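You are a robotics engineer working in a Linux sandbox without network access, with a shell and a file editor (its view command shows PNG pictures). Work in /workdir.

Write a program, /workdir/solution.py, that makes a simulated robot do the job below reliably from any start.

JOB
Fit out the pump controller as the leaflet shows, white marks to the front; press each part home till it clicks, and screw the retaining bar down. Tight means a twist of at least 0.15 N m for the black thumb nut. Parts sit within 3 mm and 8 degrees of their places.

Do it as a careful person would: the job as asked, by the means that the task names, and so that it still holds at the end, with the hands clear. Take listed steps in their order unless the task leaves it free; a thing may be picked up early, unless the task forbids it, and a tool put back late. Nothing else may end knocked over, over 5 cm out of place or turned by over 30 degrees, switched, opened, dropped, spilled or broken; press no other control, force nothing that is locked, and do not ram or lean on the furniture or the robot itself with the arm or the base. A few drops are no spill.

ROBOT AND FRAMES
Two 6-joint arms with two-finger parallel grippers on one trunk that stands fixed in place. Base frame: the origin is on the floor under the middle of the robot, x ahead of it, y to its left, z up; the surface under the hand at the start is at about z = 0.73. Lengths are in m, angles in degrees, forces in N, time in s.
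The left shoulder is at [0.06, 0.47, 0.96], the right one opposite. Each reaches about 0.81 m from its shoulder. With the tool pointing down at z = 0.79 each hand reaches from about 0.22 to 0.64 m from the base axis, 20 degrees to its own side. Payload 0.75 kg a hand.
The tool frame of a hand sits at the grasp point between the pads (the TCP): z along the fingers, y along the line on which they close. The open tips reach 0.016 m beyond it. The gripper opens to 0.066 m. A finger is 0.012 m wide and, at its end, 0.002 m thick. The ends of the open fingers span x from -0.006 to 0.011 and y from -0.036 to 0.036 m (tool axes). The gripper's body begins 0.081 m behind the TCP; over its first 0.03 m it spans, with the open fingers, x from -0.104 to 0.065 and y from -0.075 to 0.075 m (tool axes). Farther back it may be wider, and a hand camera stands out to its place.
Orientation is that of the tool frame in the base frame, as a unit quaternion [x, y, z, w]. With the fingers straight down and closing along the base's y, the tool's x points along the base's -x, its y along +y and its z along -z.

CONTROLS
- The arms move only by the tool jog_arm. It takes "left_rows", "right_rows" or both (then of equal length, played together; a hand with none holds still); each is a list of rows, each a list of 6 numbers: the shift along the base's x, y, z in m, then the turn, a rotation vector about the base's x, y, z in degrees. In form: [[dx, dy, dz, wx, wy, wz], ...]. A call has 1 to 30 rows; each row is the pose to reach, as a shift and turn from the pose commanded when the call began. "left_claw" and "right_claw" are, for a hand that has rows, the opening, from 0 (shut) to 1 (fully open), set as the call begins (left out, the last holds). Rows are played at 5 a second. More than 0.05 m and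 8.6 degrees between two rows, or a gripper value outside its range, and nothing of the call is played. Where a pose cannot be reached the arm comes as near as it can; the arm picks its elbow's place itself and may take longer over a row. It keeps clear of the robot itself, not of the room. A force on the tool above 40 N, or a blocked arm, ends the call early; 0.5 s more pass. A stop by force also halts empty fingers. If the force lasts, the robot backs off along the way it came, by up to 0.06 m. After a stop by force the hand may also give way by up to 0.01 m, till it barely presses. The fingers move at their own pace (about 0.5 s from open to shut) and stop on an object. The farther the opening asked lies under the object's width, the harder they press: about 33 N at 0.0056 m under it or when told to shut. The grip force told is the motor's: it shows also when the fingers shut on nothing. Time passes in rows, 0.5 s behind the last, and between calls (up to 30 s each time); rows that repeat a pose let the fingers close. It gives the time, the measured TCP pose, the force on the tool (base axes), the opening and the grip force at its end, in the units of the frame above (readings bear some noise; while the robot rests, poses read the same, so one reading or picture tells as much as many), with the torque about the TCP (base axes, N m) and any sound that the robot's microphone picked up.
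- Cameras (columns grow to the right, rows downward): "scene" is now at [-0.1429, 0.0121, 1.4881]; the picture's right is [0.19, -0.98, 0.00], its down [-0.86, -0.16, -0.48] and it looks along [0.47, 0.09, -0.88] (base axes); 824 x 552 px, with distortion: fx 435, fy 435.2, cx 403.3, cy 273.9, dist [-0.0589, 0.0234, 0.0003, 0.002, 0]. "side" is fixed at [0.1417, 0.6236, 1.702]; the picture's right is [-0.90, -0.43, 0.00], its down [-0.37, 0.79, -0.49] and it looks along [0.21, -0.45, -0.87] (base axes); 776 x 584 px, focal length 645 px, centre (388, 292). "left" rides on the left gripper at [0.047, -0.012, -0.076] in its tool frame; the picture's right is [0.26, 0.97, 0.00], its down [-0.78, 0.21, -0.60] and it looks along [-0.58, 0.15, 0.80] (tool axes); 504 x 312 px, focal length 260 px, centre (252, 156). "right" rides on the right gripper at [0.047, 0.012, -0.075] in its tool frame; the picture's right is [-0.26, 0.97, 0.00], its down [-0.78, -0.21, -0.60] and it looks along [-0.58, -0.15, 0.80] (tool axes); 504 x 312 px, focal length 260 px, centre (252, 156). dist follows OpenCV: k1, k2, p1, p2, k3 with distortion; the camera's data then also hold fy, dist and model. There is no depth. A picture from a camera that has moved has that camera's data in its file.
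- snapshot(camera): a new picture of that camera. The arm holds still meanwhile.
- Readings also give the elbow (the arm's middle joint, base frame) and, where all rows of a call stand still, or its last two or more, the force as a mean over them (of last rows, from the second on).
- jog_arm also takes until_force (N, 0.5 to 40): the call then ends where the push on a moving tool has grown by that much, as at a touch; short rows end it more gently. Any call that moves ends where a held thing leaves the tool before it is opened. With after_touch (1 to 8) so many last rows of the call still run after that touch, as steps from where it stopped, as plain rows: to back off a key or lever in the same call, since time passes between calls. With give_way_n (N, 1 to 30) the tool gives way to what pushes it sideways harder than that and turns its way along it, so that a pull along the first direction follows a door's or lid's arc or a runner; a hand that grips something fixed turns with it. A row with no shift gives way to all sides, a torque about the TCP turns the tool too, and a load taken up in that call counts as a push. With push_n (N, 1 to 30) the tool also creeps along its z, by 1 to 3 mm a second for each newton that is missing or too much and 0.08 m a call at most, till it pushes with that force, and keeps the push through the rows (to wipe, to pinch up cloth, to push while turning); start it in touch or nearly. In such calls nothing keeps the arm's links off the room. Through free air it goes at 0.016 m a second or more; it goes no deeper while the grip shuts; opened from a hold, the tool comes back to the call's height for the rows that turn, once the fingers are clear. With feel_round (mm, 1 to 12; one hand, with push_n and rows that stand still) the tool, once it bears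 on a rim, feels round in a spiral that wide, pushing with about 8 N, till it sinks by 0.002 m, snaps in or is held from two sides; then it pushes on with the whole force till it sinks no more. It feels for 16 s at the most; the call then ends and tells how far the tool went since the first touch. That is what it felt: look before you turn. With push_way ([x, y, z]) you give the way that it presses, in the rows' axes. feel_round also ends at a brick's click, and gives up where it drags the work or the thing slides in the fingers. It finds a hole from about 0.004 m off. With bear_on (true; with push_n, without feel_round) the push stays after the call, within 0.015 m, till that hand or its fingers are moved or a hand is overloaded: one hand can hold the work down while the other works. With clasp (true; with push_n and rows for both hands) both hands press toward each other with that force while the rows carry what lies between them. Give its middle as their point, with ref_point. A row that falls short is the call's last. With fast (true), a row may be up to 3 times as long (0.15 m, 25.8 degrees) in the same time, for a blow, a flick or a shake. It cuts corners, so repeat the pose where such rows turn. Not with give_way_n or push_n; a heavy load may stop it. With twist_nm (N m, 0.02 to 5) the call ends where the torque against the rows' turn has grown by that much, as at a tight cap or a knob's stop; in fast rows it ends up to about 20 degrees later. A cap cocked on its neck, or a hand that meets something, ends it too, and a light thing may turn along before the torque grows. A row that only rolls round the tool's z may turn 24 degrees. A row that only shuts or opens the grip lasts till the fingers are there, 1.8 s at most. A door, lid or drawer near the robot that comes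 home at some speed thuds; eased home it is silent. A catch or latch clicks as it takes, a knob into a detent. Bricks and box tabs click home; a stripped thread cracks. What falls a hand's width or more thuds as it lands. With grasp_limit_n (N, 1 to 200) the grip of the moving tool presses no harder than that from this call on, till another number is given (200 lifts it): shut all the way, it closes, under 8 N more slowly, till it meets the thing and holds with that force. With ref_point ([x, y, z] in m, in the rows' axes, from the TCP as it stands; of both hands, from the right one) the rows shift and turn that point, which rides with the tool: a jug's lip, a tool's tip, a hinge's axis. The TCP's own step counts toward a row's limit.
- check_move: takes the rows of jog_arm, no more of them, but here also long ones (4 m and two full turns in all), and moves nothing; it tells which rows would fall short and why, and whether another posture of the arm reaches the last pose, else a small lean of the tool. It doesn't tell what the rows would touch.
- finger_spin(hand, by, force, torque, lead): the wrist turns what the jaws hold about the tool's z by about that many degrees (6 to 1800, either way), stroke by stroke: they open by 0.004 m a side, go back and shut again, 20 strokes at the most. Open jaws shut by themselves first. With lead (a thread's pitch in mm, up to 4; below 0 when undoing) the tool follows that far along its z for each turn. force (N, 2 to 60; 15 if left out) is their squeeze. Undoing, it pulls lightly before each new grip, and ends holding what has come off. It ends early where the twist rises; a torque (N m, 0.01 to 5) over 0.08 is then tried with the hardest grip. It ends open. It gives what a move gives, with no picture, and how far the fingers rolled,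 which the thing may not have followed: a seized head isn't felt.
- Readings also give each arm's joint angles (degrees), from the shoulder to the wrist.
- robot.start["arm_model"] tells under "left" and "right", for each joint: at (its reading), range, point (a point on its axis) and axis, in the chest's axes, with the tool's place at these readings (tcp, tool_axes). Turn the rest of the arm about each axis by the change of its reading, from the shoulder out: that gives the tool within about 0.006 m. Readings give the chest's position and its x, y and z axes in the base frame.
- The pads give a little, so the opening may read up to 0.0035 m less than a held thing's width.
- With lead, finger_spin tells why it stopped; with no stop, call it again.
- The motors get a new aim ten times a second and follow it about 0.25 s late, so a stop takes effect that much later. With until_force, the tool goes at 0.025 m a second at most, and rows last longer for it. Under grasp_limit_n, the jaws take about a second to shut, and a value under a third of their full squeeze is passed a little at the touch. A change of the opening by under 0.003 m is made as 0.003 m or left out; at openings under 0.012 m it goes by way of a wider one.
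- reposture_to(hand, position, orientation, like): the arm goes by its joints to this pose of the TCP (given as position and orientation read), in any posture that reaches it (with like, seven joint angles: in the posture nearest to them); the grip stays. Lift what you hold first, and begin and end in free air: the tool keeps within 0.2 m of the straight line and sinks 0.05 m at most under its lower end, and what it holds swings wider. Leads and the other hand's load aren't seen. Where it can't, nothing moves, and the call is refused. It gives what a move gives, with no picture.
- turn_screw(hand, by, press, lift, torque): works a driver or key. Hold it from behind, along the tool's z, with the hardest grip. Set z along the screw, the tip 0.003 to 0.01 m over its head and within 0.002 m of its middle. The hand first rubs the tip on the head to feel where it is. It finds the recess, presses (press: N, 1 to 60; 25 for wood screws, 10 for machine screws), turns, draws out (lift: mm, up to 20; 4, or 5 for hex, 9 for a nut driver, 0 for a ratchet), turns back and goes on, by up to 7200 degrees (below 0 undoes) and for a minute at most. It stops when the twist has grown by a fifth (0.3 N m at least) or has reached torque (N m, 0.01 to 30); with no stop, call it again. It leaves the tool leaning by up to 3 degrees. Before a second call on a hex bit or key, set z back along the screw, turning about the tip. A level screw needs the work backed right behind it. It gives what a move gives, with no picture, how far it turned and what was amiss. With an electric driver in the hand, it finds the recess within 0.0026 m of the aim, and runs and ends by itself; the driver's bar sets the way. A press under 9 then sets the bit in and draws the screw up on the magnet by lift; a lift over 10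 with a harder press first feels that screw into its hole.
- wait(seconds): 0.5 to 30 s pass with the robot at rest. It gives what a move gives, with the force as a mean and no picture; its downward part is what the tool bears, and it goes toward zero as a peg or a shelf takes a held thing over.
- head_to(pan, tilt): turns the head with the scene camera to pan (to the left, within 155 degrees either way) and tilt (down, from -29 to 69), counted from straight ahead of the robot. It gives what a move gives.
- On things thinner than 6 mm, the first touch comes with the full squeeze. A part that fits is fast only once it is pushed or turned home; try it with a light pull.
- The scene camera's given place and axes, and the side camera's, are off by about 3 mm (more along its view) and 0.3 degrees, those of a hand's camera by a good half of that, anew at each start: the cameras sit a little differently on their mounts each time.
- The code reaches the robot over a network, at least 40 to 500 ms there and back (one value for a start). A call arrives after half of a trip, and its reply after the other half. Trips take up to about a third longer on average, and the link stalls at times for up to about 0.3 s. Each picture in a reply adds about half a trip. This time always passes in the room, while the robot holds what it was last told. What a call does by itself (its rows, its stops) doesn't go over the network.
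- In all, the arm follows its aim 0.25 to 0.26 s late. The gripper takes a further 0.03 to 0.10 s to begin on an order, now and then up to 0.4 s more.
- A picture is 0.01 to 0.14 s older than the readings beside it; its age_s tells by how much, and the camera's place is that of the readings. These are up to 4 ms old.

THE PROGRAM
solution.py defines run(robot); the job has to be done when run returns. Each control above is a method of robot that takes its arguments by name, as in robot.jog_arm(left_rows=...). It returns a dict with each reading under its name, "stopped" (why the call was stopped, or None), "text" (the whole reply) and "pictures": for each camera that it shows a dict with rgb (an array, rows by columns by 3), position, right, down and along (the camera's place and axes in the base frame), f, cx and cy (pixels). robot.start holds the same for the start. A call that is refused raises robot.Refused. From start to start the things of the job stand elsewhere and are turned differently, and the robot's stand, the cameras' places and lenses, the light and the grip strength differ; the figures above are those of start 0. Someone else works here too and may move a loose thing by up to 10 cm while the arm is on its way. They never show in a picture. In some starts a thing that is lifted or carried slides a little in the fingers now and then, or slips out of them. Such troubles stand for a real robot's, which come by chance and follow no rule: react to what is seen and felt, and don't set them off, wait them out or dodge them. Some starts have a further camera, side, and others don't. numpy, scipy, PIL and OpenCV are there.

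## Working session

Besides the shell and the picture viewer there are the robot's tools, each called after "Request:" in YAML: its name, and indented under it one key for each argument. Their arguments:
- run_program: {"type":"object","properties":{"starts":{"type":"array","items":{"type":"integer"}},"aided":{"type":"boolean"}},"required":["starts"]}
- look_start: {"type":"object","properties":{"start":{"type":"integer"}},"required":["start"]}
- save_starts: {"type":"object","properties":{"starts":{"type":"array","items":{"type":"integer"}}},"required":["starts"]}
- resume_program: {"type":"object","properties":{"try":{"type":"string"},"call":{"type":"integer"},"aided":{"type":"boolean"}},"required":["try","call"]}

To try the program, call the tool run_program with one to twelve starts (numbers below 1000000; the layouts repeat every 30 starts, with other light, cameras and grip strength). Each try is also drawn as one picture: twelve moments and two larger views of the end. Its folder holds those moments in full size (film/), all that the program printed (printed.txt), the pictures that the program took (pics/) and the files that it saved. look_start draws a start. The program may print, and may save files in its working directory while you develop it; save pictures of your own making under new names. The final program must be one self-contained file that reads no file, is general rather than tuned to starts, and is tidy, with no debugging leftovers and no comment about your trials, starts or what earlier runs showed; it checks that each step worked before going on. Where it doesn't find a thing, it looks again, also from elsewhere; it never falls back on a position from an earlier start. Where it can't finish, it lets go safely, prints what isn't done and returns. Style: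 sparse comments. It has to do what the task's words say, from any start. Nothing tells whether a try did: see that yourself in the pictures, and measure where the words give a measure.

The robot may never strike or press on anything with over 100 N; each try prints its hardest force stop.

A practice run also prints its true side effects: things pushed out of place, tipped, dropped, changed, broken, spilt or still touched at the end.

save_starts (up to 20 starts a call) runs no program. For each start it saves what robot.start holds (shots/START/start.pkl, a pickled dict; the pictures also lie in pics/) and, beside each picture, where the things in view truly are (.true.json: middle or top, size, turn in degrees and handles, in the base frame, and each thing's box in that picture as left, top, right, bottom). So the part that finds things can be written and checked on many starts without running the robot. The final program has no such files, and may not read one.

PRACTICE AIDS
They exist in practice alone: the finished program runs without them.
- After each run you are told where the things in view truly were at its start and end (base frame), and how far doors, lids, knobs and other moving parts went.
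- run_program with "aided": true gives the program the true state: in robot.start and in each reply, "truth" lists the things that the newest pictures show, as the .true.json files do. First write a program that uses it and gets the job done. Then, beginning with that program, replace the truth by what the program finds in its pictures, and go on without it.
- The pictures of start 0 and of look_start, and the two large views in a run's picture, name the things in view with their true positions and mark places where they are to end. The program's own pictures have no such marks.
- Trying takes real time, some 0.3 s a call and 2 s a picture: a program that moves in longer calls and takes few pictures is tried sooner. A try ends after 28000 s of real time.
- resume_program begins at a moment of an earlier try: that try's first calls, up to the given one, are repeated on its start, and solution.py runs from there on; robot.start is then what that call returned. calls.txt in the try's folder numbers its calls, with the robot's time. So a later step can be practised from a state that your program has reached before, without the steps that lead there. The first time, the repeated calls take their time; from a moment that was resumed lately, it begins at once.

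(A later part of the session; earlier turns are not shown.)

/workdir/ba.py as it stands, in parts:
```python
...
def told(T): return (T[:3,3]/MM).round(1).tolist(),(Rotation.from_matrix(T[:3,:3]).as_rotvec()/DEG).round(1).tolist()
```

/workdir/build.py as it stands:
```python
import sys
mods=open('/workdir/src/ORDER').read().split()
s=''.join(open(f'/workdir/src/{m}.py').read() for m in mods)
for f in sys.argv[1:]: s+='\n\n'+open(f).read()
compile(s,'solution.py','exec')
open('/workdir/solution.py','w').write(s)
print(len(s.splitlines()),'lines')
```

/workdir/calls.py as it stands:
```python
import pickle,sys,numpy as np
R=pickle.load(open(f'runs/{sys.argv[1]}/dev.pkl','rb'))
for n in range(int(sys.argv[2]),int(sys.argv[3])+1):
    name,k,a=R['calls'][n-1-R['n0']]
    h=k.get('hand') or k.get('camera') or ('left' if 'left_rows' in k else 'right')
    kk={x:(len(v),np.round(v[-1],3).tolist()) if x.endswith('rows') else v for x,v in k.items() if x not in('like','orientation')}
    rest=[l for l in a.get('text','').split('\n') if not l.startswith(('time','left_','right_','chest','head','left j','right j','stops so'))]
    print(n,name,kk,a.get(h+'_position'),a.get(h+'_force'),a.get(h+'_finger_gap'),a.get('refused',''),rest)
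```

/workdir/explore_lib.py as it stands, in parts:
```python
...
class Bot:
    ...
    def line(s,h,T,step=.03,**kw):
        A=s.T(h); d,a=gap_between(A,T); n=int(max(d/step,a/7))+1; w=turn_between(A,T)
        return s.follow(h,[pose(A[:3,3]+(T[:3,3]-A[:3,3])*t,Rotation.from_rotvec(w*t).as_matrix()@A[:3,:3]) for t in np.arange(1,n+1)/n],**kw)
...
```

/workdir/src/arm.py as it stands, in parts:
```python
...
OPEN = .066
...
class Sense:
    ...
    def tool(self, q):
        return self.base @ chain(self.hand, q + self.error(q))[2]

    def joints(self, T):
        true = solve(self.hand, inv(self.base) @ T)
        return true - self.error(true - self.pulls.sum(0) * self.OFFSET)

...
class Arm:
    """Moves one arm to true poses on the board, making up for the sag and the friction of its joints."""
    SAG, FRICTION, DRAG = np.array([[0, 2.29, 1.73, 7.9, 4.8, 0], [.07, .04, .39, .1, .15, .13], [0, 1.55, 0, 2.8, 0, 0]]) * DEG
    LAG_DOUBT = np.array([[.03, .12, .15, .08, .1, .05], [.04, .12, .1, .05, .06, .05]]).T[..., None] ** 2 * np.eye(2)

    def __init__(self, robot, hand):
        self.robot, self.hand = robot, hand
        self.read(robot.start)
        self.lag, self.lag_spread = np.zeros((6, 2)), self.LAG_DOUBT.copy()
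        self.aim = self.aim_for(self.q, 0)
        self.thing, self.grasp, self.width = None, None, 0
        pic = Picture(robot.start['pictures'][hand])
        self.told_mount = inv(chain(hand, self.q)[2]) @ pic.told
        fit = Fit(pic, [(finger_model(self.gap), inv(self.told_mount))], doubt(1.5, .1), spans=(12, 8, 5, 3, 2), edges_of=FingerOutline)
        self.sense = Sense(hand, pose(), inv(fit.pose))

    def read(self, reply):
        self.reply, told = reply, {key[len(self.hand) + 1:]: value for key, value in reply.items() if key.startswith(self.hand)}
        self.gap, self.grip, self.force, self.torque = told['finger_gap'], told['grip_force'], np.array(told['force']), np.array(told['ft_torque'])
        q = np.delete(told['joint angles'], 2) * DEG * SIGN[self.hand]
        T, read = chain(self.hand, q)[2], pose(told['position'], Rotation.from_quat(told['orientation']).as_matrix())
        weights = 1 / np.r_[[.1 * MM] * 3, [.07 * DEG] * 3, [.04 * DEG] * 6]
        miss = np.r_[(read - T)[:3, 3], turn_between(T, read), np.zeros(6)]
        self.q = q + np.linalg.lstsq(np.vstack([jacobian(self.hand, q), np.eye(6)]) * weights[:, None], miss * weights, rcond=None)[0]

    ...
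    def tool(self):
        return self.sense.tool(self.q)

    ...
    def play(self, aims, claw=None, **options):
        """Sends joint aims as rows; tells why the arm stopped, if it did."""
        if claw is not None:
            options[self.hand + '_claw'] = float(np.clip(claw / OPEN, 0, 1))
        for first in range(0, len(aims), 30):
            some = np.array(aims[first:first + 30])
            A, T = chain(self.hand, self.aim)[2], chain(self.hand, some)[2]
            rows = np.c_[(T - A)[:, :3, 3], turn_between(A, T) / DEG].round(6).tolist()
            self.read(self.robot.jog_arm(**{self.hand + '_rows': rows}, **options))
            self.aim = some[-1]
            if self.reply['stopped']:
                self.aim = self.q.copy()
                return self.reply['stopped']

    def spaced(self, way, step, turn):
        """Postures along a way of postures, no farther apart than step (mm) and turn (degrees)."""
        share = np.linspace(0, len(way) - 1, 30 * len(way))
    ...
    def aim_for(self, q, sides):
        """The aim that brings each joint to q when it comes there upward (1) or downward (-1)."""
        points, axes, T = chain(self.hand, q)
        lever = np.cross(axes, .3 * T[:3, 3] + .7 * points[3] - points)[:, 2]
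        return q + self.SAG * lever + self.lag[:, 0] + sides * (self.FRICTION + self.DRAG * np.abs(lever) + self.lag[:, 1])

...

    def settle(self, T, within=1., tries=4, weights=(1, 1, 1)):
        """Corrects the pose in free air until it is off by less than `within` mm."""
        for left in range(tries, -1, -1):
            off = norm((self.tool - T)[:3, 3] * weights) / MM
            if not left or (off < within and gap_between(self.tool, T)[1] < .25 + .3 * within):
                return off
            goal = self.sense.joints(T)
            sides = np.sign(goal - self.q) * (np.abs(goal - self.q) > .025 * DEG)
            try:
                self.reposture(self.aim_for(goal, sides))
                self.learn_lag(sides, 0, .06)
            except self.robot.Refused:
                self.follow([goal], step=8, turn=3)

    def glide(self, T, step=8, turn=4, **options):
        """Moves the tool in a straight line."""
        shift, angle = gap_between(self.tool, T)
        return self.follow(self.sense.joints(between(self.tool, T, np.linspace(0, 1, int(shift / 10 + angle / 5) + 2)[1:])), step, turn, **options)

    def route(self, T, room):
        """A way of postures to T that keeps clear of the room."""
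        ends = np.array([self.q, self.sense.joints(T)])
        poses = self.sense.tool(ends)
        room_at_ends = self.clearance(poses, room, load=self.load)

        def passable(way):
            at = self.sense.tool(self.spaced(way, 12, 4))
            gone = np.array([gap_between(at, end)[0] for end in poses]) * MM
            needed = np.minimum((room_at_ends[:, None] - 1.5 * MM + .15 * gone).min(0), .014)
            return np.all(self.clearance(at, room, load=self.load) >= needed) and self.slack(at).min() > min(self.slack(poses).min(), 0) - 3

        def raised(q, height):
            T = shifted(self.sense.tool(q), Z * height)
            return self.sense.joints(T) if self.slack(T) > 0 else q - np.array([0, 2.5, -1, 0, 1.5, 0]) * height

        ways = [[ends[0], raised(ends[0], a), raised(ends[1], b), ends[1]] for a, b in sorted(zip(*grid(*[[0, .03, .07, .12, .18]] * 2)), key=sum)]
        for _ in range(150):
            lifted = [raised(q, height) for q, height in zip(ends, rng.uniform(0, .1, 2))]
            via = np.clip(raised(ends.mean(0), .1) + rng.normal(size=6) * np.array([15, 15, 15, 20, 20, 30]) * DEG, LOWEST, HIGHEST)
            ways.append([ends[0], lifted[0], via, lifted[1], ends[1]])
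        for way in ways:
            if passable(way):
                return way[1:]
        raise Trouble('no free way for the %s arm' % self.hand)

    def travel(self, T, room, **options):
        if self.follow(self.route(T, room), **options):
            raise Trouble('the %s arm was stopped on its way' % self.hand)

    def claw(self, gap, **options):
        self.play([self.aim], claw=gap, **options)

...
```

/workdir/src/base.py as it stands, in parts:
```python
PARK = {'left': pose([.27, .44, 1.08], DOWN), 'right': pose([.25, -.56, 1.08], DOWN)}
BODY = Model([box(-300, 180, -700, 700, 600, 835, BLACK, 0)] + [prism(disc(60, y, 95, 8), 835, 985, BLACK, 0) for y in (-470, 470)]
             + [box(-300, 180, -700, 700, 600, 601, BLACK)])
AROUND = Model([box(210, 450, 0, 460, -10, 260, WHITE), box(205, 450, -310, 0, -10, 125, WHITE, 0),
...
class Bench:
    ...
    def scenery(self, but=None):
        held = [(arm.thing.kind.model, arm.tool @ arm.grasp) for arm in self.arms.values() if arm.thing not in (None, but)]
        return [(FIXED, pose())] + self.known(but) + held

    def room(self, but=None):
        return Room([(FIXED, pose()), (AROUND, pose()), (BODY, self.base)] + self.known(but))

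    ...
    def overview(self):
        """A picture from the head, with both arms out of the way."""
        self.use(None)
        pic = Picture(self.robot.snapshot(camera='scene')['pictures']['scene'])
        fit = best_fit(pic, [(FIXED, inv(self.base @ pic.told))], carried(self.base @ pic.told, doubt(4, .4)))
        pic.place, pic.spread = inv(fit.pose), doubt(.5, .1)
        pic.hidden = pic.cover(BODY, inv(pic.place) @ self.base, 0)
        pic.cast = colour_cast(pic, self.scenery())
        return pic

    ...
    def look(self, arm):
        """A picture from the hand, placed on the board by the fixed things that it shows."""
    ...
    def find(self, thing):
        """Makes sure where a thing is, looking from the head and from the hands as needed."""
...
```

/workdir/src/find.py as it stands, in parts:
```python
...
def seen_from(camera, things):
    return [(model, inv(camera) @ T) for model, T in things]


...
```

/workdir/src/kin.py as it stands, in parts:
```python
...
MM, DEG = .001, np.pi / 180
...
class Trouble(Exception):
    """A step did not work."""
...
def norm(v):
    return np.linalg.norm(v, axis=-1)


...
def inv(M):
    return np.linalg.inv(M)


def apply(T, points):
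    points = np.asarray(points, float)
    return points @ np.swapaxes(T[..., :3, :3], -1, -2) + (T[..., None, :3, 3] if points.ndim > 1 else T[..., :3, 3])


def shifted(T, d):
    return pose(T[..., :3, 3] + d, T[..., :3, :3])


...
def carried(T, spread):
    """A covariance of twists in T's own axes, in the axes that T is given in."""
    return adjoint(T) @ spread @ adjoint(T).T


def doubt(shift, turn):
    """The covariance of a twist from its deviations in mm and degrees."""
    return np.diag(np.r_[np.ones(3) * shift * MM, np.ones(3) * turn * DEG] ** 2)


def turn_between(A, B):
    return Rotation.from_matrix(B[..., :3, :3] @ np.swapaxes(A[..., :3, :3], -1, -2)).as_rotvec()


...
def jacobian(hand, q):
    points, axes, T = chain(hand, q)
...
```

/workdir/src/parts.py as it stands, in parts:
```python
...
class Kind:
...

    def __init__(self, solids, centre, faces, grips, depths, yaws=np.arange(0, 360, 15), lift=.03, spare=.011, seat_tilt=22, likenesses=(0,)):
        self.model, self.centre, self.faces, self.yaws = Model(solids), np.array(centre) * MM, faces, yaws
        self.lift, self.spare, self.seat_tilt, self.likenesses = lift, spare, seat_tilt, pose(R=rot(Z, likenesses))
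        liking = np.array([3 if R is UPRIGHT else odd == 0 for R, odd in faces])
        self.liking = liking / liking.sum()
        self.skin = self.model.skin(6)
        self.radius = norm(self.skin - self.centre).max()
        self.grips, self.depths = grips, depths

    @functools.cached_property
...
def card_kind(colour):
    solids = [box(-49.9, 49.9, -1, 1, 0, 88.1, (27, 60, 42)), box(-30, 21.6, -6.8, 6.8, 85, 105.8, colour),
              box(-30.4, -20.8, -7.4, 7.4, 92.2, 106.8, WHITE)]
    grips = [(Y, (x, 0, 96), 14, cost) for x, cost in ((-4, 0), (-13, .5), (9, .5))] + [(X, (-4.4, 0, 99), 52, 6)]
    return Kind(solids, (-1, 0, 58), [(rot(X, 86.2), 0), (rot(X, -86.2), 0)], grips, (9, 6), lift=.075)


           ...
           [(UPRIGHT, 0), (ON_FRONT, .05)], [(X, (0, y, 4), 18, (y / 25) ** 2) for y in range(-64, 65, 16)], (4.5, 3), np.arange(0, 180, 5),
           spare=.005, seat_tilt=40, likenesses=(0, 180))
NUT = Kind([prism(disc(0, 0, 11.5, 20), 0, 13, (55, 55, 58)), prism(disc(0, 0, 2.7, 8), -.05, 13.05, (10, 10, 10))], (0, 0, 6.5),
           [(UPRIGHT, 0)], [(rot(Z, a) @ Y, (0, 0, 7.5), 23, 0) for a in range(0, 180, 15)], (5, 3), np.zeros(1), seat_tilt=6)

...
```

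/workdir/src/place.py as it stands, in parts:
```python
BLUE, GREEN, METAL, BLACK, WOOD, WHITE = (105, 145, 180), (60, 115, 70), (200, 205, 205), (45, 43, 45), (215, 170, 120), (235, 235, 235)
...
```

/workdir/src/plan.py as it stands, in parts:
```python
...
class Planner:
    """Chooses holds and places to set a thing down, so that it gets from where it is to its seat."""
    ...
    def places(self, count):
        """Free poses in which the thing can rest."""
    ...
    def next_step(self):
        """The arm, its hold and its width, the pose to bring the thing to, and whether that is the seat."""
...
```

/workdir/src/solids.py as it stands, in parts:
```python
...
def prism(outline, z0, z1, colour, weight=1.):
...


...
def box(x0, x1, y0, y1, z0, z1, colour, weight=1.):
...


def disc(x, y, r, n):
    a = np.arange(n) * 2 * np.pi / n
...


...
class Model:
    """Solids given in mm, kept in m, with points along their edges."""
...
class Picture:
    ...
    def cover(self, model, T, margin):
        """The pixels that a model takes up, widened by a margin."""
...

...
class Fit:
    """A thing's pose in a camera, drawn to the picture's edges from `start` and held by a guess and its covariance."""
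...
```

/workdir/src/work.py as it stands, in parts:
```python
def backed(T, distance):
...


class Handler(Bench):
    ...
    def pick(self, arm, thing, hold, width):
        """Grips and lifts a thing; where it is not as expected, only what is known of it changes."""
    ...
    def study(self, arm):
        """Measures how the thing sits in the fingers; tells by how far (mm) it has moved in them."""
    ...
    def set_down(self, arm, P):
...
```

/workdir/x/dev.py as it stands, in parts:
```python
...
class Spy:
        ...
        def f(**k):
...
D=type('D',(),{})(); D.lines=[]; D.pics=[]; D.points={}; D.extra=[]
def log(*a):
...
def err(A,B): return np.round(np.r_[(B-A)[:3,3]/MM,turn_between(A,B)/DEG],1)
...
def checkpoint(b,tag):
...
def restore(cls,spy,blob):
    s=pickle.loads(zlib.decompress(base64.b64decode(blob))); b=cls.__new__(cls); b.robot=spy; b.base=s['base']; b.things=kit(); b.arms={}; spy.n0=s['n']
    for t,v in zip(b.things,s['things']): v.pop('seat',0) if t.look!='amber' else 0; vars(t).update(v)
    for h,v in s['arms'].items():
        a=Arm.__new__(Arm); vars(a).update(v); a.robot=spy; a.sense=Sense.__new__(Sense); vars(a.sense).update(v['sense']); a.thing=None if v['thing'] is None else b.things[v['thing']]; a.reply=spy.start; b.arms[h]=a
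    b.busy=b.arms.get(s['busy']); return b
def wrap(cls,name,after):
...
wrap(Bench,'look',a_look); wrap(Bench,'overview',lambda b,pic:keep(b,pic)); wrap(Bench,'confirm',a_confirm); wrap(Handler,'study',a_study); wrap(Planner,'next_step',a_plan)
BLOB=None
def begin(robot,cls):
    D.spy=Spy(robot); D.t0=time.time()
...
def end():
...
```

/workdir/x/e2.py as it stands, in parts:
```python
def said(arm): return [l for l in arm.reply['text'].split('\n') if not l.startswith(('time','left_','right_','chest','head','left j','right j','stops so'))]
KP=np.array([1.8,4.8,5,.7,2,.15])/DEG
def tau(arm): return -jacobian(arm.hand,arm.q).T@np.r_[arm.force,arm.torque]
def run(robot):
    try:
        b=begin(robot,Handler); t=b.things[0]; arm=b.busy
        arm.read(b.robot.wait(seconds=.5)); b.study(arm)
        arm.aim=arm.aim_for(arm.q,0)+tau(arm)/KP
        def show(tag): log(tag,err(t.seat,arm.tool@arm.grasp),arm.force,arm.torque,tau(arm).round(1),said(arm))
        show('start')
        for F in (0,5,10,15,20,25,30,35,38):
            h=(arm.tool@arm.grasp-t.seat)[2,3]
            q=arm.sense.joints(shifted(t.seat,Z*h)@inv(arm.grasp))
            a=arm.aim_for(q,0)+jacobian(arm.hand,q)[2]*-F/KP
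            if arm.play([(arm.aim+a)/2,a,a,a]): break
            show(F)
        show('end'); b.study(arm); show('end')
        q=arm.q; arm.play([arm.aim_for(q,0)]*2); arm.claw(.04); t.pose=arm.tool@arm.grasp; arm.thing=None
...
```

```bash
cd /workdir && python - <<'E'
def sub(f,a,b,n=1):
    s=open(f).read(); assert s.count(a)>=1,(f,a); open(f,'w').write(s.replace(a,b) if n==0 else s.replace(a,b,n))
# body margin
sub('src/base.py',"""BODY = Model([box(-300, 180, -700, 700, 600, 835, BLACK, 0)] + [prism(disc(60, y, 95, 8), 835, 985, BLACK, 0) for y in (-470, 470)]
             + [box(-300, 180, -700, 700, 600, 601, BLACK)])""","""BODY = Model([box(-300, 193, -700, 700, 600, 848, BLACK)] + [prism(disc(60, y, 128, 8), 848, 995, BLACK) for y in (-470, 470)], 500)""")
sub('src/base.py',"pic.hidden = pic.cover(BODY, inv(pic.place) @ self.base, 0)","pic.hidden = pic.cover(BODY, inv(pic.place) @ shifted(self.base, [-.013, 0, -.013]), 0)")
# arm
sub('src/arm.py',"""    LAG_DOUBT =""","""    STIFFNESS = np.array([1.8, 4.8, 5, .7, 2, .15]) / DEG
    LAG_DOUBT =""")
sub('src/arm.py',"""        self.read(robot.start)
        self.lag,""","""        self.clicks = 0
        self.read(robot.start)
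        self.lag,""")
sub('src/arm.py',"""        q = np.delete(told['joint angles'], 2)""","""        self.clicks += any(line.startswith('heard') and ('snap' in line or 'click' in line) for line in reply.get('text', '').splitlines())
        q = np.delete(told['joint angles'], 2)""")
sub('src/arm.py',"""                self.aim = self.q.copy()
                return self.reply['stopped']
""","""                self.aim = self.q.copy()
                return self.reply['stopped']
            if 'out of reach' in self.reply['text']:
                return 'out of reach'
""")
sub('src/arm.py',"""    def settle(self, T, within=1., tries=4, weights=(1, 1, 1)):
        \"\"\"Corrects the pose in free air until it is off by less than `within` mm.\"\"\"
        for left in range(tries, -1, -1):
            off = norm((self.tool - T)[:3, 3] * weights) / MM
""","""    def settle(self, T, within=1., tries=4, points=np.zeros((1, 3))):
        \"\"\"Corrects the pose in free air until some points of the tool are off by less than `within` mm; height counts less.\"\"\"
        for left in range(tries, -1, -1):
            off = norm((apply(self.tool, points) - apply(T, points)) * [1, 1, .4]).max() / MM
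""")
sub('src/arm.py',"""    def route(self, T, room):""","""    def bear(self, T, force, point):
        \"\"\"Makes for a pose and presses straight down there with a point of the tool.\"\"\"
        wanted = np.r_[Z, np.cross(self.tool[:3, :3] @ point, Z)] * force
        strain = jacobian(self.hand, self.q).T @ (np.r_[self.force, self.torque] - wanted) / self.STIFFNESS
        aim = self.aim + self.sense.joints(T) - self.q + strain
        return self.play(list(self.spaced([self.aim, aim], 5, 2)[1:]) + [aim] * 2)

    def feel(self, reach, force):
        \"\"\"Feels round for an opening under the held thing.\"\"\"
        self.play([self.aim] * 3, push_n=force, push_way=[0, 0, -1], feel_round=reach)
        self.take_aim()

    def take_aim(self):
        \"\"\"Reckons the aim from the strain on the joints, after the robot has moved it by itself.\"\"\"
        self.aim = self.aim_for(self.q, 0) - jacobian(self.hand, self.q).T @ np.r_[self.force, self.torque] / self.STIFFNESS

    def route(self, T, room):""")
# parts: entry
sub('src/parts.py',"lift=.03, spare=.011, seat_tilt=22, likenesses=(0,)):","lift=.03, spare=.011, seat_tilt=22, likenesses=(0,),\n                 entry=.0083, tips=((0, 0, -8.3),)):")
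sub('src/parts.py',"        self.grips, self.depths = grips, depths\n","        self.grips, self.depths, self.entry, self.tips = grips, depths, entry, np.array(tips) * MM\n")
sub('src/parts.py',"grips, (9, 6), lift=.075)","grips, (9, 6), lift=.075, entry=.062, tips=[(0, 0, 0)])")
sub('src/parts.py',"spare=.005, seat_tilt=40, likenesses=(0, 180))","spare=.005, seat_tilt=40, likenesses=(0, 180), entry=.0126, tips=[(0, -92, 0), (0, 92, 0)])")
sub('src/parts.py',"np.zeros(1), seat_tilt=6)","np.zeros(1), seat_tilt=6,\n           entry=.0126, tips=[(0, 0, 0)])")
E
cat > src/fit.py <<'E'


class Fitter(Handler):
    """Puts the parts in their places."""

    def fetch(self, thing):
        """Takes a thing, regripping it as needed, and holds it over its seat; gives the arm and the seat."""
        for _ in range(25):
            try:
                if not any(arm.thing for arm in self.arms.values()):
                    self.find(thing)
                arm, hold, width, P, is_seat = Planner(self, thing).next_step()
                if not arm.thing:
                    self.pick(arm, thing, hold, width)
                elif not is_seat:
                    self.set_down(arm, P)
                else:
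                    arm.travel(shifted(P, Z * (thing.kind.entry + .016)) @ inv(arm.grasp), self.room())
                    if self.study(arm) < 3:
                        return arm, P
            except Lost:
                pass
        raise Trouble('it could not be taken to its place')

    def height(self, arm, seat):
        return (apply(arm.tool @ arm.grasp, arm.thing.kind.tips) - apply(seat, arm.thing.kind.tips))[:, 2].max()

    def line_up(self, arm, seat):
        """Holds the thing just over the opening, as exactly as the camera tells."""
        kind = arm.thing.kind
        over = shifted(seat, Z * (kind.entry + .003))
        arm.glide(shifted(over, Z * kind.funnel) @ inv(arm.grasp))
        for _ in range(4):
            self.study(arm)
            before = arm.reply
            arm.settle(shifted(over, Z * kind.funnel) @ inv(arm.grasp), .5, 2, apply(arm.grasp, kind.tips))
            if arm.reply is before:
                return

    def bear(self, arm, seat, force):
        """Presses the held thing straight down, righting it about its tip."""
        tip = arm.thing.kind.tips.mean(0)
        upright = shifted(seat, apply(arm.tool @ arm.grasp, tip) - apply(seat, tip))
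        return arm.bear(upright @ inv(arm.grasp), force, apply(arm.grasp, tip))

    def enter(self, arm, seat):
        """Brings the thing's tip into its opening; tells whether it went in."""
        entry = arm.thing.kind.entry
        self.line_up(arm, seat)
        arm.glide(shifted(seat, Z * (entry - .004)) @ inv(arm.grasp), step=2)
        self.bear(arm, seat, 8)
        if self.height(arm, seat) > entry - .003:
            arm.feel(2.5, 12)
            self.bear(arm, seat, 8)
        self.study(arm)
        return self.height(arm, seat) < entry - .003

    def slide_home(self, arm, seat):
        """Pushes the held thing down its guides, and harder at the end, until it clicks."""
        arm.clicks, force = 0, 10
        for _ in range(40):
            before = self.height(arm, seat)
            if self.bear(arm, seat, force) or arm.clicks:
                break
            if before - self.height(arm, seat) < MM:
                force += 5
                if force > (35 if before < .007 else 20):
                    break
        self.bear(arm, seat, 0)
        self.study(arm)

    def release(self, arm):
        thing = arm.thing
        arm.claw(min(arm.width + thing.kind.spare, OPEN))
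        arm.thing, thing.pose = None, arm.tool @ arm.grasp
        arm.glide(backed(arm.tool, .03))
        arm.settle(arm.tool, 0, 1)

    def rise(self, pic, thing, seat):
        """How far a thing stands proud of its seat in a picture, or None if it is not on the seat."""
        others, fits = self.scenery(thing), []
        for height in 0, .002, .004:
            things = seen_from(pic.place, [(thing.kind.model, shifted(seat, Z * height))] + others)
            fits.append(Fit(pic, things, doubt([.3, .3, 1.5], .7) + carried(inv(seat), pic.spread)))
        fit = self.last_fit = max(fits, key=lambda f: f.score)
        return (pic.place @ fit.pose - seat)[2, 3] if fit.score > .35 else None

    def plug_in(self, thing):
        for _ in range(8):
            arm, seat = self.fetch(thing)
            if any(self.enter(arm, seat) for _ in range(3)):
                self.slide_home(arm, seat)
                clicked = arm.clicks
                if self.height(arm, seat) < .006:
                    self.release(arm)
                    rise = self.rise(self.look(arm), thing, seat)
                    if clicked:
                        thing.pose, thing.done = seat, True
                        return
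                    raise Trouble('no click')
            arm.glide(shifted(seat, Z * (thing.kind.entry + .016)) @ inv(arm.grasp))
        raise Trouble('it did not go in')
E
sed -i 's/entry=.0083, tips=((0, 0, -8.3),)):/entry=.0083, funnel=0, tips=((0, 0, -8.3),)):/; s/self.grips, self.depths, self.entry, self.tips = grips, depths, entry, np/self.grips, self.depths, self.entry, self.funnel, self.tips = grips, depths, entry, funnel, np/; s/entry=.062, tips/entry=.062, funnel=.006, tips/' src/parts.py
echo "kin solids place arm parts find base plan work fit" > src/ORDER
python - <<'E'
s=open('/workdir/x/dev.py').read()
s=s.replace("BLOB=None\n","""def said(arm): return [l for l in arm.reply['text'].split('\\n') if not l.startswith(('time','left_','right_','chest','head','left j','right j','stops so'))]
def tiperr(arm,seat):
    T=arm.tool@arm.grasp; tip=arm.thing.kind.tips.mean(0)
    return np.round(np.r_[(apply(T,tip)-apply(seat,tip))/MM,turn_between(seat,T)/DEG],1)
def a_rise(b,r,pic,t,seat):
    D.pics[-1]['show'].append((b.things.index(t),pic.place@b.last_fit.pose)); D.pics[-1]['tag']+=' rise'
    log('  rise p%d'%(len(D.pics)-1),t.name,r and r/MM,b.last_fit.score,err(seat,pic.place@b.last_fit.pose))
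wrap(Fitter,'bear',lambda b,r,arm,seat,force:log('  bear',force,tiperr(arm,seat),arm.force,said(arm) or ''))
wrap(Fitter,'line_up',lambda b,r,arm,seat:log(' lined',tiperr(arm,seat)))
wrap(Fitter,'enter',lambda b,r,arm,seat:log(' entered',r,tiperr(arm,seat)))
wrap(Fitter,'fetch',lambda b,r,t:checkpoint(b,'over '+t.name))
wrap(Fitter,'rise',a_rise)
wrap(Arm,'feel',lambda a,r,*k:log('  feel',tiperr(a,a.thing.seat),a.force,said(a)))
wrap(Handler,'pick',lambda b,r,arm,*k:log('picked',arm.thing is not None,arm.gap/MM,arm.grip))
BLOB=None
""")
s=s.replace("a=Arm.__new__(Arm); vars(a).update(v);","a=Arm.__new__(Arm); a.clicks=0; vars(a).update(v);")
open('/workdir/x/dev.py','w').write(s)
E
cat > x/e4.py <<'E'
def run(robot):
    try:
        b=begin(robot,Fitter)
        if not BLOB:
            for t in b.things:
                if not t.stands: b.find(t)
            checkpoint(b,'surveyed')
        for t in b.things[:10]:
            if not t.done: b.plug_in(t); checkpoint(b,'done '+t.name)
    except Exception: log(traceback.format_exc())
    end(); print(D.lines[-1][-300:])
E
python build.py x/dev.py x/e4.py
```

```text
1533 lines
```

Request:
run_program:
  starts: [0,4,14]

```text
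start 0: the program ran to its end; ended at 86 s after 37 calls; force stops 0; side effects: none; picture: runs/020_start0/film.png
truly, at the start (base frame, m): retaining bar middle [0.287, 0.41, 0.756], turned -90.0 degrees; red plug-in card middle [0.417, 0.364, 0.793], turned -90.0 degrees; yellow plug-in card middle [0.417, 0.499, 0.793], turned -90.0 degrees; blue plug-in card middle [0.417, 0.411, 0.793], turned 90.0 degrees; black plug-in card middle [0.417, 0.319, 0.793], turned -90.0 degrees; orange plug-in card middle [0.417, 0.454, 0.793], turned -90.0 degrees; supply module middle [0.32, -0.301, 0.76], turned -42.0 degrees; amber relay middle [0.338, -0.108, 0.75], turned 18.0 degrees; amber relay middle [0.241, -0.135, 0.75], turned -10.0 degrees; green terminal plug middle [0.292, -0.118, 0.748], turned 179.0 degrees; grey terminal plug middle [0.305, -0.164, 0.748], turned 92.0 degrees; black thumb nut middle [0.254, -0.039, 0.747], turned 102.0 degrees; black thumb nut middle [0.263, 0.069, 0.747], turned 46.0 degrees; controller frame middle [0.392, 0.1, 0.807], turned -90.0 degrees; controller kit board middle [0.362, 0.1, 0.745], turned -90.0 degrees; controller leaflet middle [0.707, 0.328, 0.863], turned -90.0 degrees
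truly, at the end (base frame, m): retaining bar middle [0.287, 0.41, 0.756], turned -90.0 degrees; red plug-in card middle [0.417, 0.364, 0.793], turned -90.0 degrees; yellow plug-in card middle [0.417, 0.499, 0.793], turned -90.0 degrees; blue plug-in card middle [0.417, 0.411, 0.793], turned 90.0 degrees; black plug-in card middle [0.417, 0.319, 0.793], turned -90.0 degrees; orange plug-in card middle [0.417, 0.454, 0.793], turned -90.0 degrees; supply module middle [0.32, -0.301, 0.76], turned -42.0 degrees; amber relay middle [0.34, -0.109, 0.75], turned 16.0 degrees; amber relay middle [0.241, -0.135, 0.75], turned -10.0 degrees; green terminal plug middle [0.456, -0.242, 0.753], turned -177.0 degrees; grey terminal plug middle [0.305, -0.164, 0.748], turned 92.0 degrees; black thumb nut middle [0.254, -0.039, 0.747], turned 102.0 degrees; black thumb nut middle [0.263, 0.069, 0.747], turned 46.0 degrees; yellow measuring lead middle [0.662, -0.372, 0.732]; blue measuring lead middle [0.661, -0.425, 0.732]; yellow test plug middle [0.792, -0.358, 0.736], turned -90.0 degrees
37 calls 118 s
ttr(s.r,n)(**k)
           ~~~~~~~~~~~~~~^^^^^
           ~~~~~~~~~~~~^^
Refused: row 14 steps farther than a row can; nothing moved

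start 4: the program ran to its end; ended at 306 s after 157 calls; force stops 0; side effects: none; picture: runs/020_start4/film.png
truly, at the start (base frame, m): retaining bar middle [0.287, 0.41, 0.756], turned -90.0 degrees; red plug-in card middle [0.417, 0.364, 0.793], turned -90.0 degrees; yellow plug-in card middle [0.417, 0.499, 0.793], turned -90.0 degrees; blue plug-in card middle [0.417, 0.411, 0.793], turned 90.0 degrees; black plug-in card middle [0.417, 0.319, 0.793], turned -90.0 degrees; orange plug-in card middle [0.417, 0.454, 0.793], turned -90.0 degrees; supply module middle [0.371, -0.352, 0.758], turned -90.0 degrees; amber relay middle [0.456, -0.175, 0.75], turned -105.0 degrees; amber relay middle [0.382, -0.266, 0.75], turned -112.0 degrees; green terminal plug middle [0.277, -0.076, 0.748], turned -146.0 degrees; grey terminal plug middle [0.402, -0.131, 0.748], turned 123.0 degrees; black thumb nut middle [0.314, -0.178, 0.747], turned 71.0 degrees; black thumb nut middle [0.254, -0.224, 0.747], turned -110.0 degrees; controller frame middle [0.392, 0.1, 0.807], turned -90.0 degrees; controller kit board middle [0.362, 0.1, 0.745], turned -90.0 degrees; controller leaflet middle [0.707, 0.328, 0.863], turned -90.0 degrees
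truly, at the end (base frame, m): retaining bar middle [0.287, 0.41, 0.756], turned -90.0 degrees; red plug-in card middle [0.417, 0.363, 0.793], turned -90.0 degrees; yellow plug-in card middle [0.417, 0.498, 0.793], turned -90.0 degrees; blue plug-in card middle [0.417, 0.412, 0.793], turned 90.0 degrees; black plug-in card middle [0.417, 0.318, 0.793], turned -90.0 degrees; orange plug-in card middle [0.417, 0.453, 0.793], turned -90.0 degrees; supply module middle [0.371, -0.352, 0.758], turned -90.0 degrees; amber relay middle [0.456, -0.175, 0.75], turned -105.0 degrees; amber relay middle [0.382, -0.265, 0.75], turned -112.0 degrees; green terminal plug middle [0.337, 0.025, 0.779], turned -90.0 degrees; grey terminal plug middle [0.337, -0.035, 0.779], turned -90.0 degrees; black thumb nut middle [0.314, -0.178, 0.747], turned 71.0 degrees; black thumb nut middle [0.254, -0.224, 0.747], turned -110.0 degrees; controller frame middle [0.392, 0.1, 0.807], turned -90.0 degrees; controller kit board middle [0.362, 0.1, 0.745], turned -90.0 degrees
157 calls 445 s
 157  445 Traceback (most recent call last):
  File "solution.py", line 1531, in run
    if not t.done: b.plug_in(t); checkpoint(b,'done '+t.name)
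                   ~~~~~~~~~^^^
  File "solution.py", line 1435, in plug_in
    raise Trouble('no click')
<run_path>.Trouble: no click

start 14: the program ran to its end; ended at 183 s after 64 calls; force stops 0; side effects: none; picture: runs/020_start14/film.png
truly, at the start (base frame, m): retaining bar middle [0.287, 0.51, 0.756], turned -90.0 degrees; red plug-in card middle [0.417, 0.464, 0.793], turned -90.0 degrees; yellow plug-in card middle [0.417, 0.599, 0.793], turned -90.0 degrees; blue plug-in card middle [0.417, 0.511, 0.793], turned 90.0 degrees; black plug-in card middle [0.417, 0.419, 0.793], turned -90.0 degrees; orange plug-in card middle [0.417, 0.554, 0.793], turned -90.0 degrees; supply module middle [0.521, -0.164, 0.76], turned 19.0 degrees; amber relay middle [0.243, 0.06, 0.75], turned 96.0 degrees; amber relay middle [0.42, -0.076, 0.75], turned 25.0 degrees; green terminal plug middle [0.271, 0.001, 0.748], turned 29.0 degrees; grey terminal plug middle [0.298, -0.091, 0.748], turned 40.0 degrees; black thumb nut middle [0.354, -0.06, 0.747], turned 69.0 degrees; black thumb nut middle [0.436, -0.003, 0.747], turned -154.0 degrees; controller frame middle [0.392, 0.2, 0.807], turned -90.0 degrees; controller kit board middle [0.362, 0.2, 0.745], turned -90.0 degrees
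truly, at the end (base frame, m): retaining bar middle [0.287, 0.51, 0.756], turned -90.0 degrees; red plug-in card middle [0.417, 0.464, 0.793], turned -90.0 degrees; yellow plug-in card middle [0.417, 0.599, 0.793], turned -90.0 degrees; blue plug-in card middle [0.417, 0.511, 0.793], turned 90.0 degrees; black plug-in card middle [0.417, 0.419, 0.793], turned -90.0 degrees; orange plug-in card middle [0.417, 0.554, 0.793], turned -90.0 degrees; supply module middle [0.521, -0.164, 0.76], turned 19.0 degrees; amber relay middle [0.243, 0.06, 0.75], turned 96.0 degrees; amber relay middle [0.42, -0.076, 0.75], turned 25.0 degrees; green terminal plug middle [0.222, -0.026, 0.748], turned -153.0 degrees; grey terminal plug middle [0.298, -0.091, 0.748], turned 40.0 degrees; black thumb nut middle [0.354, -0.06, 0.747], turned 69.0 degrees; black thumb nut middle [0.436, -0.003, 0.747], turned -154.0 degrees; controller frame middle [0.392, 0.2, 0.807], turned -90.0 degrees; controller kit board middle [0.362, 0.2, 0.745], turned -90.0 degrees; controller leaflet middle [0.707, 0.428, 0.863], turned -90.0 degrees
64 calls 233 s
~~~~^^^^^^^^^^^^
  File "solution.py", line 771, in travel
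    if self.follow(self.route(T, room), **options):
                   ~~~~~~~~~~^^^^^^^^^
  File "solution.py", line 768, in route
    raise Trouble('no free way for the %s arm' % self.hand)
<run_path>.Trouble: no free way for the left arm
```

```bash
cd /workdir && sed -n '/surveyed/,$p' runs/020_start4/log.txt | grep -v "^ *\(File\|\^\|~\)" | cut -c1-190 | head -90; echo; sed -n '/surveyed/,$p' runs/020_start14/log.txt | cut -c1-190 | head -40; echo;  sed -n '/surveyed/,$p' runs/020_start0/log.txt | cut -c1-190 | head -30
```

```text
  23   76 ## point surveyed
  23   82 plan green plug 1500 19.94 R w31 c0.6 0>0(-88,-222 ly) R w31 c0.6 35>55(-91,-222 up) R w31 c0.0 5>5(seat)
  25   91   confirm p10 green plug True 0.53 0.68 0.87 [-117.3 -174.2    8.2] up [ 1. -0.  0.]
  30   98   study p11 firm 0.68 0.88 0.69 moved 0.48 loose-firm [ 0.1 -0.   0.  -0.1  0.2 -0. ] gap 29.7
  30   98 picked True 29.70 33.00
  30  104 plan green plug 1500 18.00 R w31 c0.0 -1>0(-71,-230 ly) R w31 c0.6 35>55(-102,-195 up) R w31 c0.0 5>5(seat)
  32  116   study p12 firm 0.63 0.02 0.64 moved 0.09 loose-firm [ 0.   0.   0.   0.1 -0.  -0.2] gap 29.7
  37  125   confirm p13 green plug True 0.52 0.62 0.83 [ -67.2 -236.9    7.8] up [ 1. -0.  0.]
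  37  126 plan green plug 700 12.70 R w31 c2.5 40>50(48,-333 up) R w31 c0.0 5>5(seat)
  39  131   confirm p14 green plug True 0.69 0.37 0.87 [ -67.5 -236.9    7.8] up [ 1. -0. -0.]
  45  139   study p15 firm 0.53 1.29 0.53 moved 0.55 loose-firm [ 0.2  0.1  0.4  0.2 -0.3 -0.1] gap 29.7
  45  139 picked True 29.70 32.90
  45  140 plan green plug 700 8.10 R w31 c0.0 -1>51(-115,-408 up) R w31 c0.0 5>5(seat)
  47  148   look p16 False 0.59 180 0.03
  47  149   study p16 firm 0.74 1.27 0.76 moved 0.62 loose-firm [ 0.3  0.2  1.   0.3  0.9 -0.2] gap 29.7
  52  156   look p17 False 0.59 210 0.03
  52  156   confirm p17 green plug True 0.67 0.70 1.02 [-113.4 -407.5   16.4] up [-0.01 -0.    1.  ]
  52  156 plan green plug 0 1.51 R w31 c0.0 5>5(seat)
  54  162   confirm p18 green plug True 0.64 0.87 1.08 [-113.3 -407.4   16.5] up [-0. -0.  1.]
  59  168   study p19 firm 0.63 0.39 0.64 moved 0.32 loose-firm [-0.   0.  -0.1  0.1 -0.2  0. ] gap 29.7
  59  168 picked True 29.70 32.90
  59  168 plan green plug 0 0.95 R w31 c0.0 -1>5(seat)
  61  174   study p20 firm 0.73 0.32 0.75 moved 0.34 loose-firm [ 0.2 -0.1  0.7 -0.   0.3  0. ] gap 29.7
  61  174 ## point over green plug
  63  178   study p21 firm 0.75 0.17 0.75 moved 0.25 loose-firm [ 0.1 -0.1  0.5  0.   0.4 -0. ] gap 29.7
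  66  183   study p22 firm 0.71 0.09 0.71 moved 0.19 loose-firm [ 0.1 -0.   0.3 -0.   0.2 -0. ] gap 29.7
  69  188   study p23 firm 0.70 0.13 0.71 moved 0.23 loose-firm [ 0.2 -0.1  0.4 -0.2  0.1  0.1] gap 29.7
  69  188  lined [ 0.2 -0.  11.4  0.1  0.2 -0.2]
  71  195   bear 8 [-0.5 -0.   7.  -0.1 -0.  -0.5] [ 0.6 -1.  10.5] 
  72  229   feel [-0.5  0.2  3.7 -0.8  0.1 -1. ] [ 3.   4.3 13.2] ['the right tool went since the first touch: [0.0001, 0.0004, -0.0035]']
  73  233   bear 8 [-0.4  0.5  3.3 -0.1 -0.   0.3] [-1.4 -2.5  7.3] 
  74  234   study p24 firm 0.70 0.09 0.71 moved 0.14 loose-firm [ 0.2 -0.2  0.5 -0.4  0.   0.2] gap 29.7
  74  234  entered True [ 0.6  0.2  3.5 -0.2  0.1  0.3]
  75  238   bear 10 [-0.5  0.3  3.3  0.3  0.2  0.3] [1.  1.7 9.6] 
  76  242   bear 15 [-0.4  0.2  3.1  0.1 -0.1  0.1] [-1.1 -2.5 11.9] 
  77  246   bear 20 [-0.7 -0.1  1.5  0.1  0.1 -0.1] [-0.7 -2.7 18.2] ['heard: snap']
  78  251   bear 0 [-0.6 -0.3  1.5 -0.3 -0.2  0.4] [ 0.8  2.9 -0.1] 
  79  252   study p25 LOOSE 0.70 0.23 0.76 moved 1.68 loose-firm [ 0.8 -0.1  0.9  0.  -1.1 -0.1] gap 29.7
  83  258   rise p26 green plug 0.63 0.72 [-0.1  0.1  0.6 -0.2 -0.3  0.2]
  83  258 ## point done green plug
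  83  263 plan grey plug 1500 21.16 R w31 c0.6 0>0(-112,-209 ly) R w31 c0.6 45>45(-116,-203 up) R w31 c0.0 0>0(seat)
  85  273   confirm p27 grey plug True 0.67 0.94 1.10 [  12.9 -229.1    8.5] up [ 0.99 -0.01  0.17]
  85  273 picked False 49.70 0.20
  85  274 plan grey plug 700 13.13 R w31 c0.6 20>60(96,-366 up) R w31 c0.0 0>0(seat)
  87  278   confirm p28 grey plug True 0.79 0.89 1.19 [  12.1 -229.5    8. ] up [ 1.   -0.   -0.02]
  87  278 picked False 49.70 0.00
  87  283 plan grey plug 1500 21.30 R w31 c0.6 1>0(-61,-225 ly) R w31 c0.6 35>55(-118,-214 up) R w31 c0.0 0>0(seat)
  89  288   confirm p29 grey plug True 0.68 0.92 1.10 [  12.2 -229.4    8.1] up [1.   0.01 0.  ]
  95  295   study p30 firm 0.36 1.56 0.38 moved 0.67 loose-firm [-0.1  0.   0.   0.   0.7  0.3] gap 29.7
  95  295 picked True 29.70 33.00
  95  300 plan grey plug 1500 18.24 R w31 c0.0 -1>0(-104,-201 ly) R w31 c0.6 30>60(100,-406 up) R w31 c0.0 0>0(seat)
  97  310   study p31 firm 0.43 0.19 0.43 moved 0.18 loose-firm [-0.1  0.   0.1  0.1  0.4  0.1] gap 29.7
 104  320   confirm p32 grey plug True 0.69 0.92 1.11 [ -99.7 -206.4    8.5] up [1.   0.01 0.03]
 104  321 plan grey plug 700 11.46 R w31 c0.6 33>55(-65,-221 up) R w31 c0.0 0>0(seat)
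 106  326   confirm p33 grey plug True 0.62 0.78 1.01 [ -99.9 -206.4    8.5] up [1.   0.01 0.03]
 111  335   study p34 LOOSE 0.63 1.36 0.67 moved 3.10 loose-firm [-1.4  0.2 -0.7  0.2 -5.1  0.1] gap 29.9
 111  335 picked True 29.90 33.20
 111  336 plan grey plug 700 8.44 R w31 c0.0 -1>60(101,-386 up) R w31 c0.0 0>0(seat)
 113  345   study p35 firm 0.81 0.87 0.81 moved 0.61 loose-firm [-0.6  0.1 -0.1  0.  -0.2 -0.4] gap 29.9
 118  356   confirm p36 grey plug True 0.64 0.41 0.83 [ 102.2 -386.1   15.9] up [-0. -0.  1.]
 118  356 plan grey plug 0 1.16 R w31 c0.0 0>0(seat)
 120  360   confirm p37 grey plug True 0.61 0.91 1.06 [ 102.4 -386.    16. ] up [ 0. -0.  1.]
 126  367   study p38 firm 0.41 0.82 0.41 moved 0.50 loose-firm [-0.1  0.  -0.3 -0.1  0.   0.1] gap 29.7
 126  367 picked True 29.70 32.60
 126  367 plan grey plug 0 0.56 R w31 c0.0 -1>0(seat)
 128  374   study p39 firm 0.58 0.18 0.59 moved 0.21 loose-firm [ 0.1 -0.1  0.4 -0.5  0.3  0.2] gap 29.7
 128  374 ## point over grey plug
 130  378   study p40 firm 0.54 0.13 0.56 moved 0.18 loose-firm [ 0.  -0.1  0.5 -0.2  1.1  0.2] gap 29.7
 132  381   study p41 firm 0.54 0.19 0.56 moved 0.24 loose-firm [ 0.2 -0.2  0.7 -0.4  0.9  0.3] gap 29.7
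 135  386   study p42 firm 0.56 0.21 0.58 moved 0.22 loose-firm [ 0.  -0.   0.5  0.1  1.   0.2] gap 29.7
 138  391   study p43 firm 0.55 0.03 0.55 moved 0.07 loose-firm [ 0.  -0.1  0.3 -0.2  0.5  0.1] gap 29.7
 140  394  lined [ 0.8  1.  11.5  0.3 -0.1  0. ]
 142  399   bear 8 [-0.6 -0.   7.4 -0.2  0.2 -0.1] [-3.1 -4.3  6.7] 
 143  412 stopped stopped in row 3 (right hand): it sank and bears again, or is held from two sides; the commanded pose is now the measured one
 143  412   feel [-0.5 -0.7  0.8 -0.9  0.7 -0.1] [2.7 4.2 2.7] ['the right tool went since the first touch: [0.0002, -0.0003, -0.0062]', 'heard: snap', 'stopped in row 3 (right hand): it san
 144  414   bear 8 [-0.2 -0.5  0.6  0.   0.2 -0.1] [1.6 3.5 7.8] 
 145  415   look p44 False 0.42 657 0.35
 145  415   study p44 firm 0.61 0.32 0.59 moved 0.30 loose-firm [-0.1 -0.1  0.5 -0.3  1.2  0.2] gap 29.7
 145  415  entered True [ 0.6 -0.2  1.2 -0.1  0.4 -0.1]
 146  418   bear 10 [-0.1 -0.4  0.8 -0.   0.3 -0.1] [ 1.4  1.7 10.9] 
 147  420   bear 15 [ 0.  -0.4  0.8  0.3 -0.4 -0.2] [ 0.8  2.3 12.5] 
 148  423   bear 20 [-0.1 -0.4  0.8 -0.1  0.2 -0.4] [-1.6 -4.5 16.1] 
 149  427   bear 25 [-0.1 -0.4  0.7 -0.  -0.1 -0. ] [ 2.1  4.9 26.3] 
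 150  429   bear 30 [-0.1 -0.4  0.7 -0.  -0.1  0.1] [ 1.3  3.1 28.2] 
 151  432   bear 35 [ 0.  -0.3  0.6  0.  -0.1  0. ] [ 1.6  1.5 37.1] 
 152  437   bear 0 [-0.  -0.3  0.8 -0.1  0.1 -0. ] [-3.3 -4.5  2.3] 
 153  438   study p45 firm 0.67 0.42 0.68 moved 0.29 loose-firm [-0.2 -0.1  0.4 -0.3  1.6  0.1] gap 29.7
 157  445   rise p46 grey plug 0.06 0.57 [ 0.  -0.1  0.1  0.1  0.  -0.3]
 157  445 Traceback (most recent call last):
    if not t.done: b.plug_in(t); checkpoint(b,'done '+t.name)

  26  100 ## point surveyed
  26  102 plan green plug 700 12.43 R w31 c2.5 43>50(-117,-180 up) L w31 c0.0 0>0(seat)
  29  111   confirm p11 green plug True 0.52 0.48 0.75 [-119.4 -201.9    8.4] up [ 1. -0. -0.]
  34  119   study p12 firm 0.39 3.21 0.31 moved 1.11 loose-firm [ 0.9 -0.2 -1.5  0.1 -9.  -0.2] gap 29.8
  34  119 picked True 29.80 32.60
  34  120 plan green plug 700 7.78 R w31 c0.0 -1>50(-115,-183 up) L w31 c0.0 0>0(seat)
  36  128   study p13 firm 0.60 0.15 0.61 moved 0.14 loose-firm [-0.2  0.  -0.1  0.3  0.1 -0.7] gap 29.8
  41  135   confirm p14 green plug True 0.69 0.60 0.98 [-115.  -183.9   16. ] up [-0.01  0.    1.  ]
  41  135 plan green plug 0 1.15 L w31 c0.0 1>0(seat)
  44  145   confirm p15 green plug False 0.01 0.29 0.16 [-101.  -170.    15.8] up [-0. -0.  1.]
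  44  145 picked False 49.90 0.10
  48  165   confirm p17 green plug False 0.17 0.23 0.17 [ 84.4 158.1  15.3] up [-0. -1.  0.]
  62  218   confirm p23 green plug False 0.41 0.06 0.37 [ 65.6 218.8  10.5] up [ 0.  0. -1.]
  64  233 Traceback (most recent call last):
  File "solution.py", line 1531, in run
    if not t.done: b.plug_in(t); checkpoint(b,'done '+t.name)
                   ~~~~~~~~~^^^
  File "solution.py", line 1425, in plug_in
    arm, seat = self.fetch(thing)
                ~~~~~~~~~~^^^^^^^
  File "solution.py", line 1477, in g
    r=f(self,*a,**k); after(self,r,*a,**k); return r
  File "solution.py", line 1346, in fetch
    self.find(thing)
    ~~~~~~~~~^^^^^^^
  File "solution.py", line 1176, in find
    self.inspect(thing)
    ~~~~~~~~~~~~^^^^^^^
  File "solution.py", line 1156, in inspect
    self.view(arm, thing.centre, .06 + 1.1 * thing.kind.radius)
    ~~~~~~~~~^^^^^^^^^^^^^^^^^^^^^^^^^^^^^^^^^^^^^^^^^^^^^^^^^^
  File "solution.py", line 1123, in view
    return arm.travel(goal, room)
           ~~~~~~~~~~^^^^^^^^^^^^
  File "solution.py", line 771, in travel
    if self.follow(self.route(T, room), **options):
                   ~~~~~~~~~~^^^^^^^^^
  File "solution.py", line 768, in route
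    raise Trouble('no free way for the %s arm' % self.hand)
<run_path>.Trouble: no free way for the left arm

  21   77 ## point surveyed
  21   79 plan green plug 700 13.99 R w31 c0.6 30>60(98,-352 up) R w31 c0.0 5>5(seat)
  23   85   confirm p9 green plug True 0.58 0.72 0.94 [-100.4 -215.3    8.2] up [1. 0. 0.]
  29   96   study p10 LOOSE 0.42 3.04 0.53 moved 1.70 loose-firm [ 0.7 -0.1  0.2 -0.2 -0.7  0. ] gap 29.8
  29   96 picked True 29.80 33.10
  29   98 plan green plug 700 8.73 R w31 c0.0 -1>61(64,-343 up) R w31 c0.0 5>5(seat)
  31  107   study p11 firm 0.72 1.28 0.72 moved 0.73 loose-firm [-0.6  0.1 -0.   0.   0.1 -0.2] gap 29.8
  36  116   confirm p12 green plug True 0.64 0.29 0.78 [  64.7 -342.6   15.8] up [0. 0. 1.]
  36  116 plan green plug 0 1.52 R w31 c0.0 5>5(seat)
  37  118 REFUSED jog_arm row 14 steps farther than a row can; nothing moved
  37  118 Traceback (most recent call last):
  File "solution.py", line 1531, in run
    if not t.done: b.plug_in(t); checkpoint(b,'done '+t.name)
                   ~~~~~~~~~^^^
  File "solution.py", line 1425, in plug_in
    arm, seat = self.fetch(thing)
                ~~~~~~~~~~^^^^^^^
  File "solution.py", line 1477, in g
    r=f(self,*a,**k); after(self,r,*a,**k); return r
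  File "solution.py", line 1349, in fetch
    self.pick(arm, thing, hold, width)
    ~~~~~~~~~^^^^^^^^^^^^^^^^^^^^^^^^^
  File "solution.py", line 1477, in g
    r=f(self,*a,**k); after(self,r,*a,**k); return r
  File "solution.py", line 1281, in pick
    arm.travel(backed(planned @ hold, BACK_OFF), self.room(), claw=max(gap, .05))
    ~~~~~~~~~~^^^^^^^^^^^^^^^^^^^^^^^^^^^^^^^^^^^^^^^^^^^^^^^^^^^^^^^^^^^^^^^^^^^
  File "solution.py", line 771, in travel
    if self.follow(self.route(T, room), **options):
       ~~~~~~~~~~~^^^^^^^^^^^^^^^^^^^^^^^^^^^^^^^^
```

```bash
cd /workdir && python pv.py 3 -1.5 0 020_start14 13-18; python calls.py 020_start14 40 46 | cut -c1-250
```

```text
40 jog_arm {'right_rows': (7, [0.012, -0.033, 0.04, 0.651, -0.793, -0.235])} [0.2989, -0.0214, 0.8022] [4.5, 5.1, -5.6] 0.0418  []
41 snapshot {'camera': 'right'} None None None  ['taken']
42 jog_arm {'right_rows': (23, [-0.053, -0.537, 0.265, -45.562, 36.742, -100.161])} [0.2518, -0.5552, 1.081] [5.4, -1.6, 3.8] 0.0418  []
43 jog_arm {'left_rows': (17, [0.018, -0.43, -0.269, 0.024, 0.251, -70.58]), 'left_claw': 0.7575757575757576} [0.2806, 0.0166, 0.8109] [-3.8, 7.6, 1.3] 0.0499  []
44 snapshot {'camera': 'left'} None None None  ['taken']
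45 jog_arm {'left_rows': (18, [-0.018, 0.43, 0.268, -0.186, -0.05, 70.759])} [0.2685, 0.4417, 1.0836] [5.9, -1.5, 3.3] 0.0499  []
46 snapshot {'camera': 'scene'} None None None  ['taken']
```

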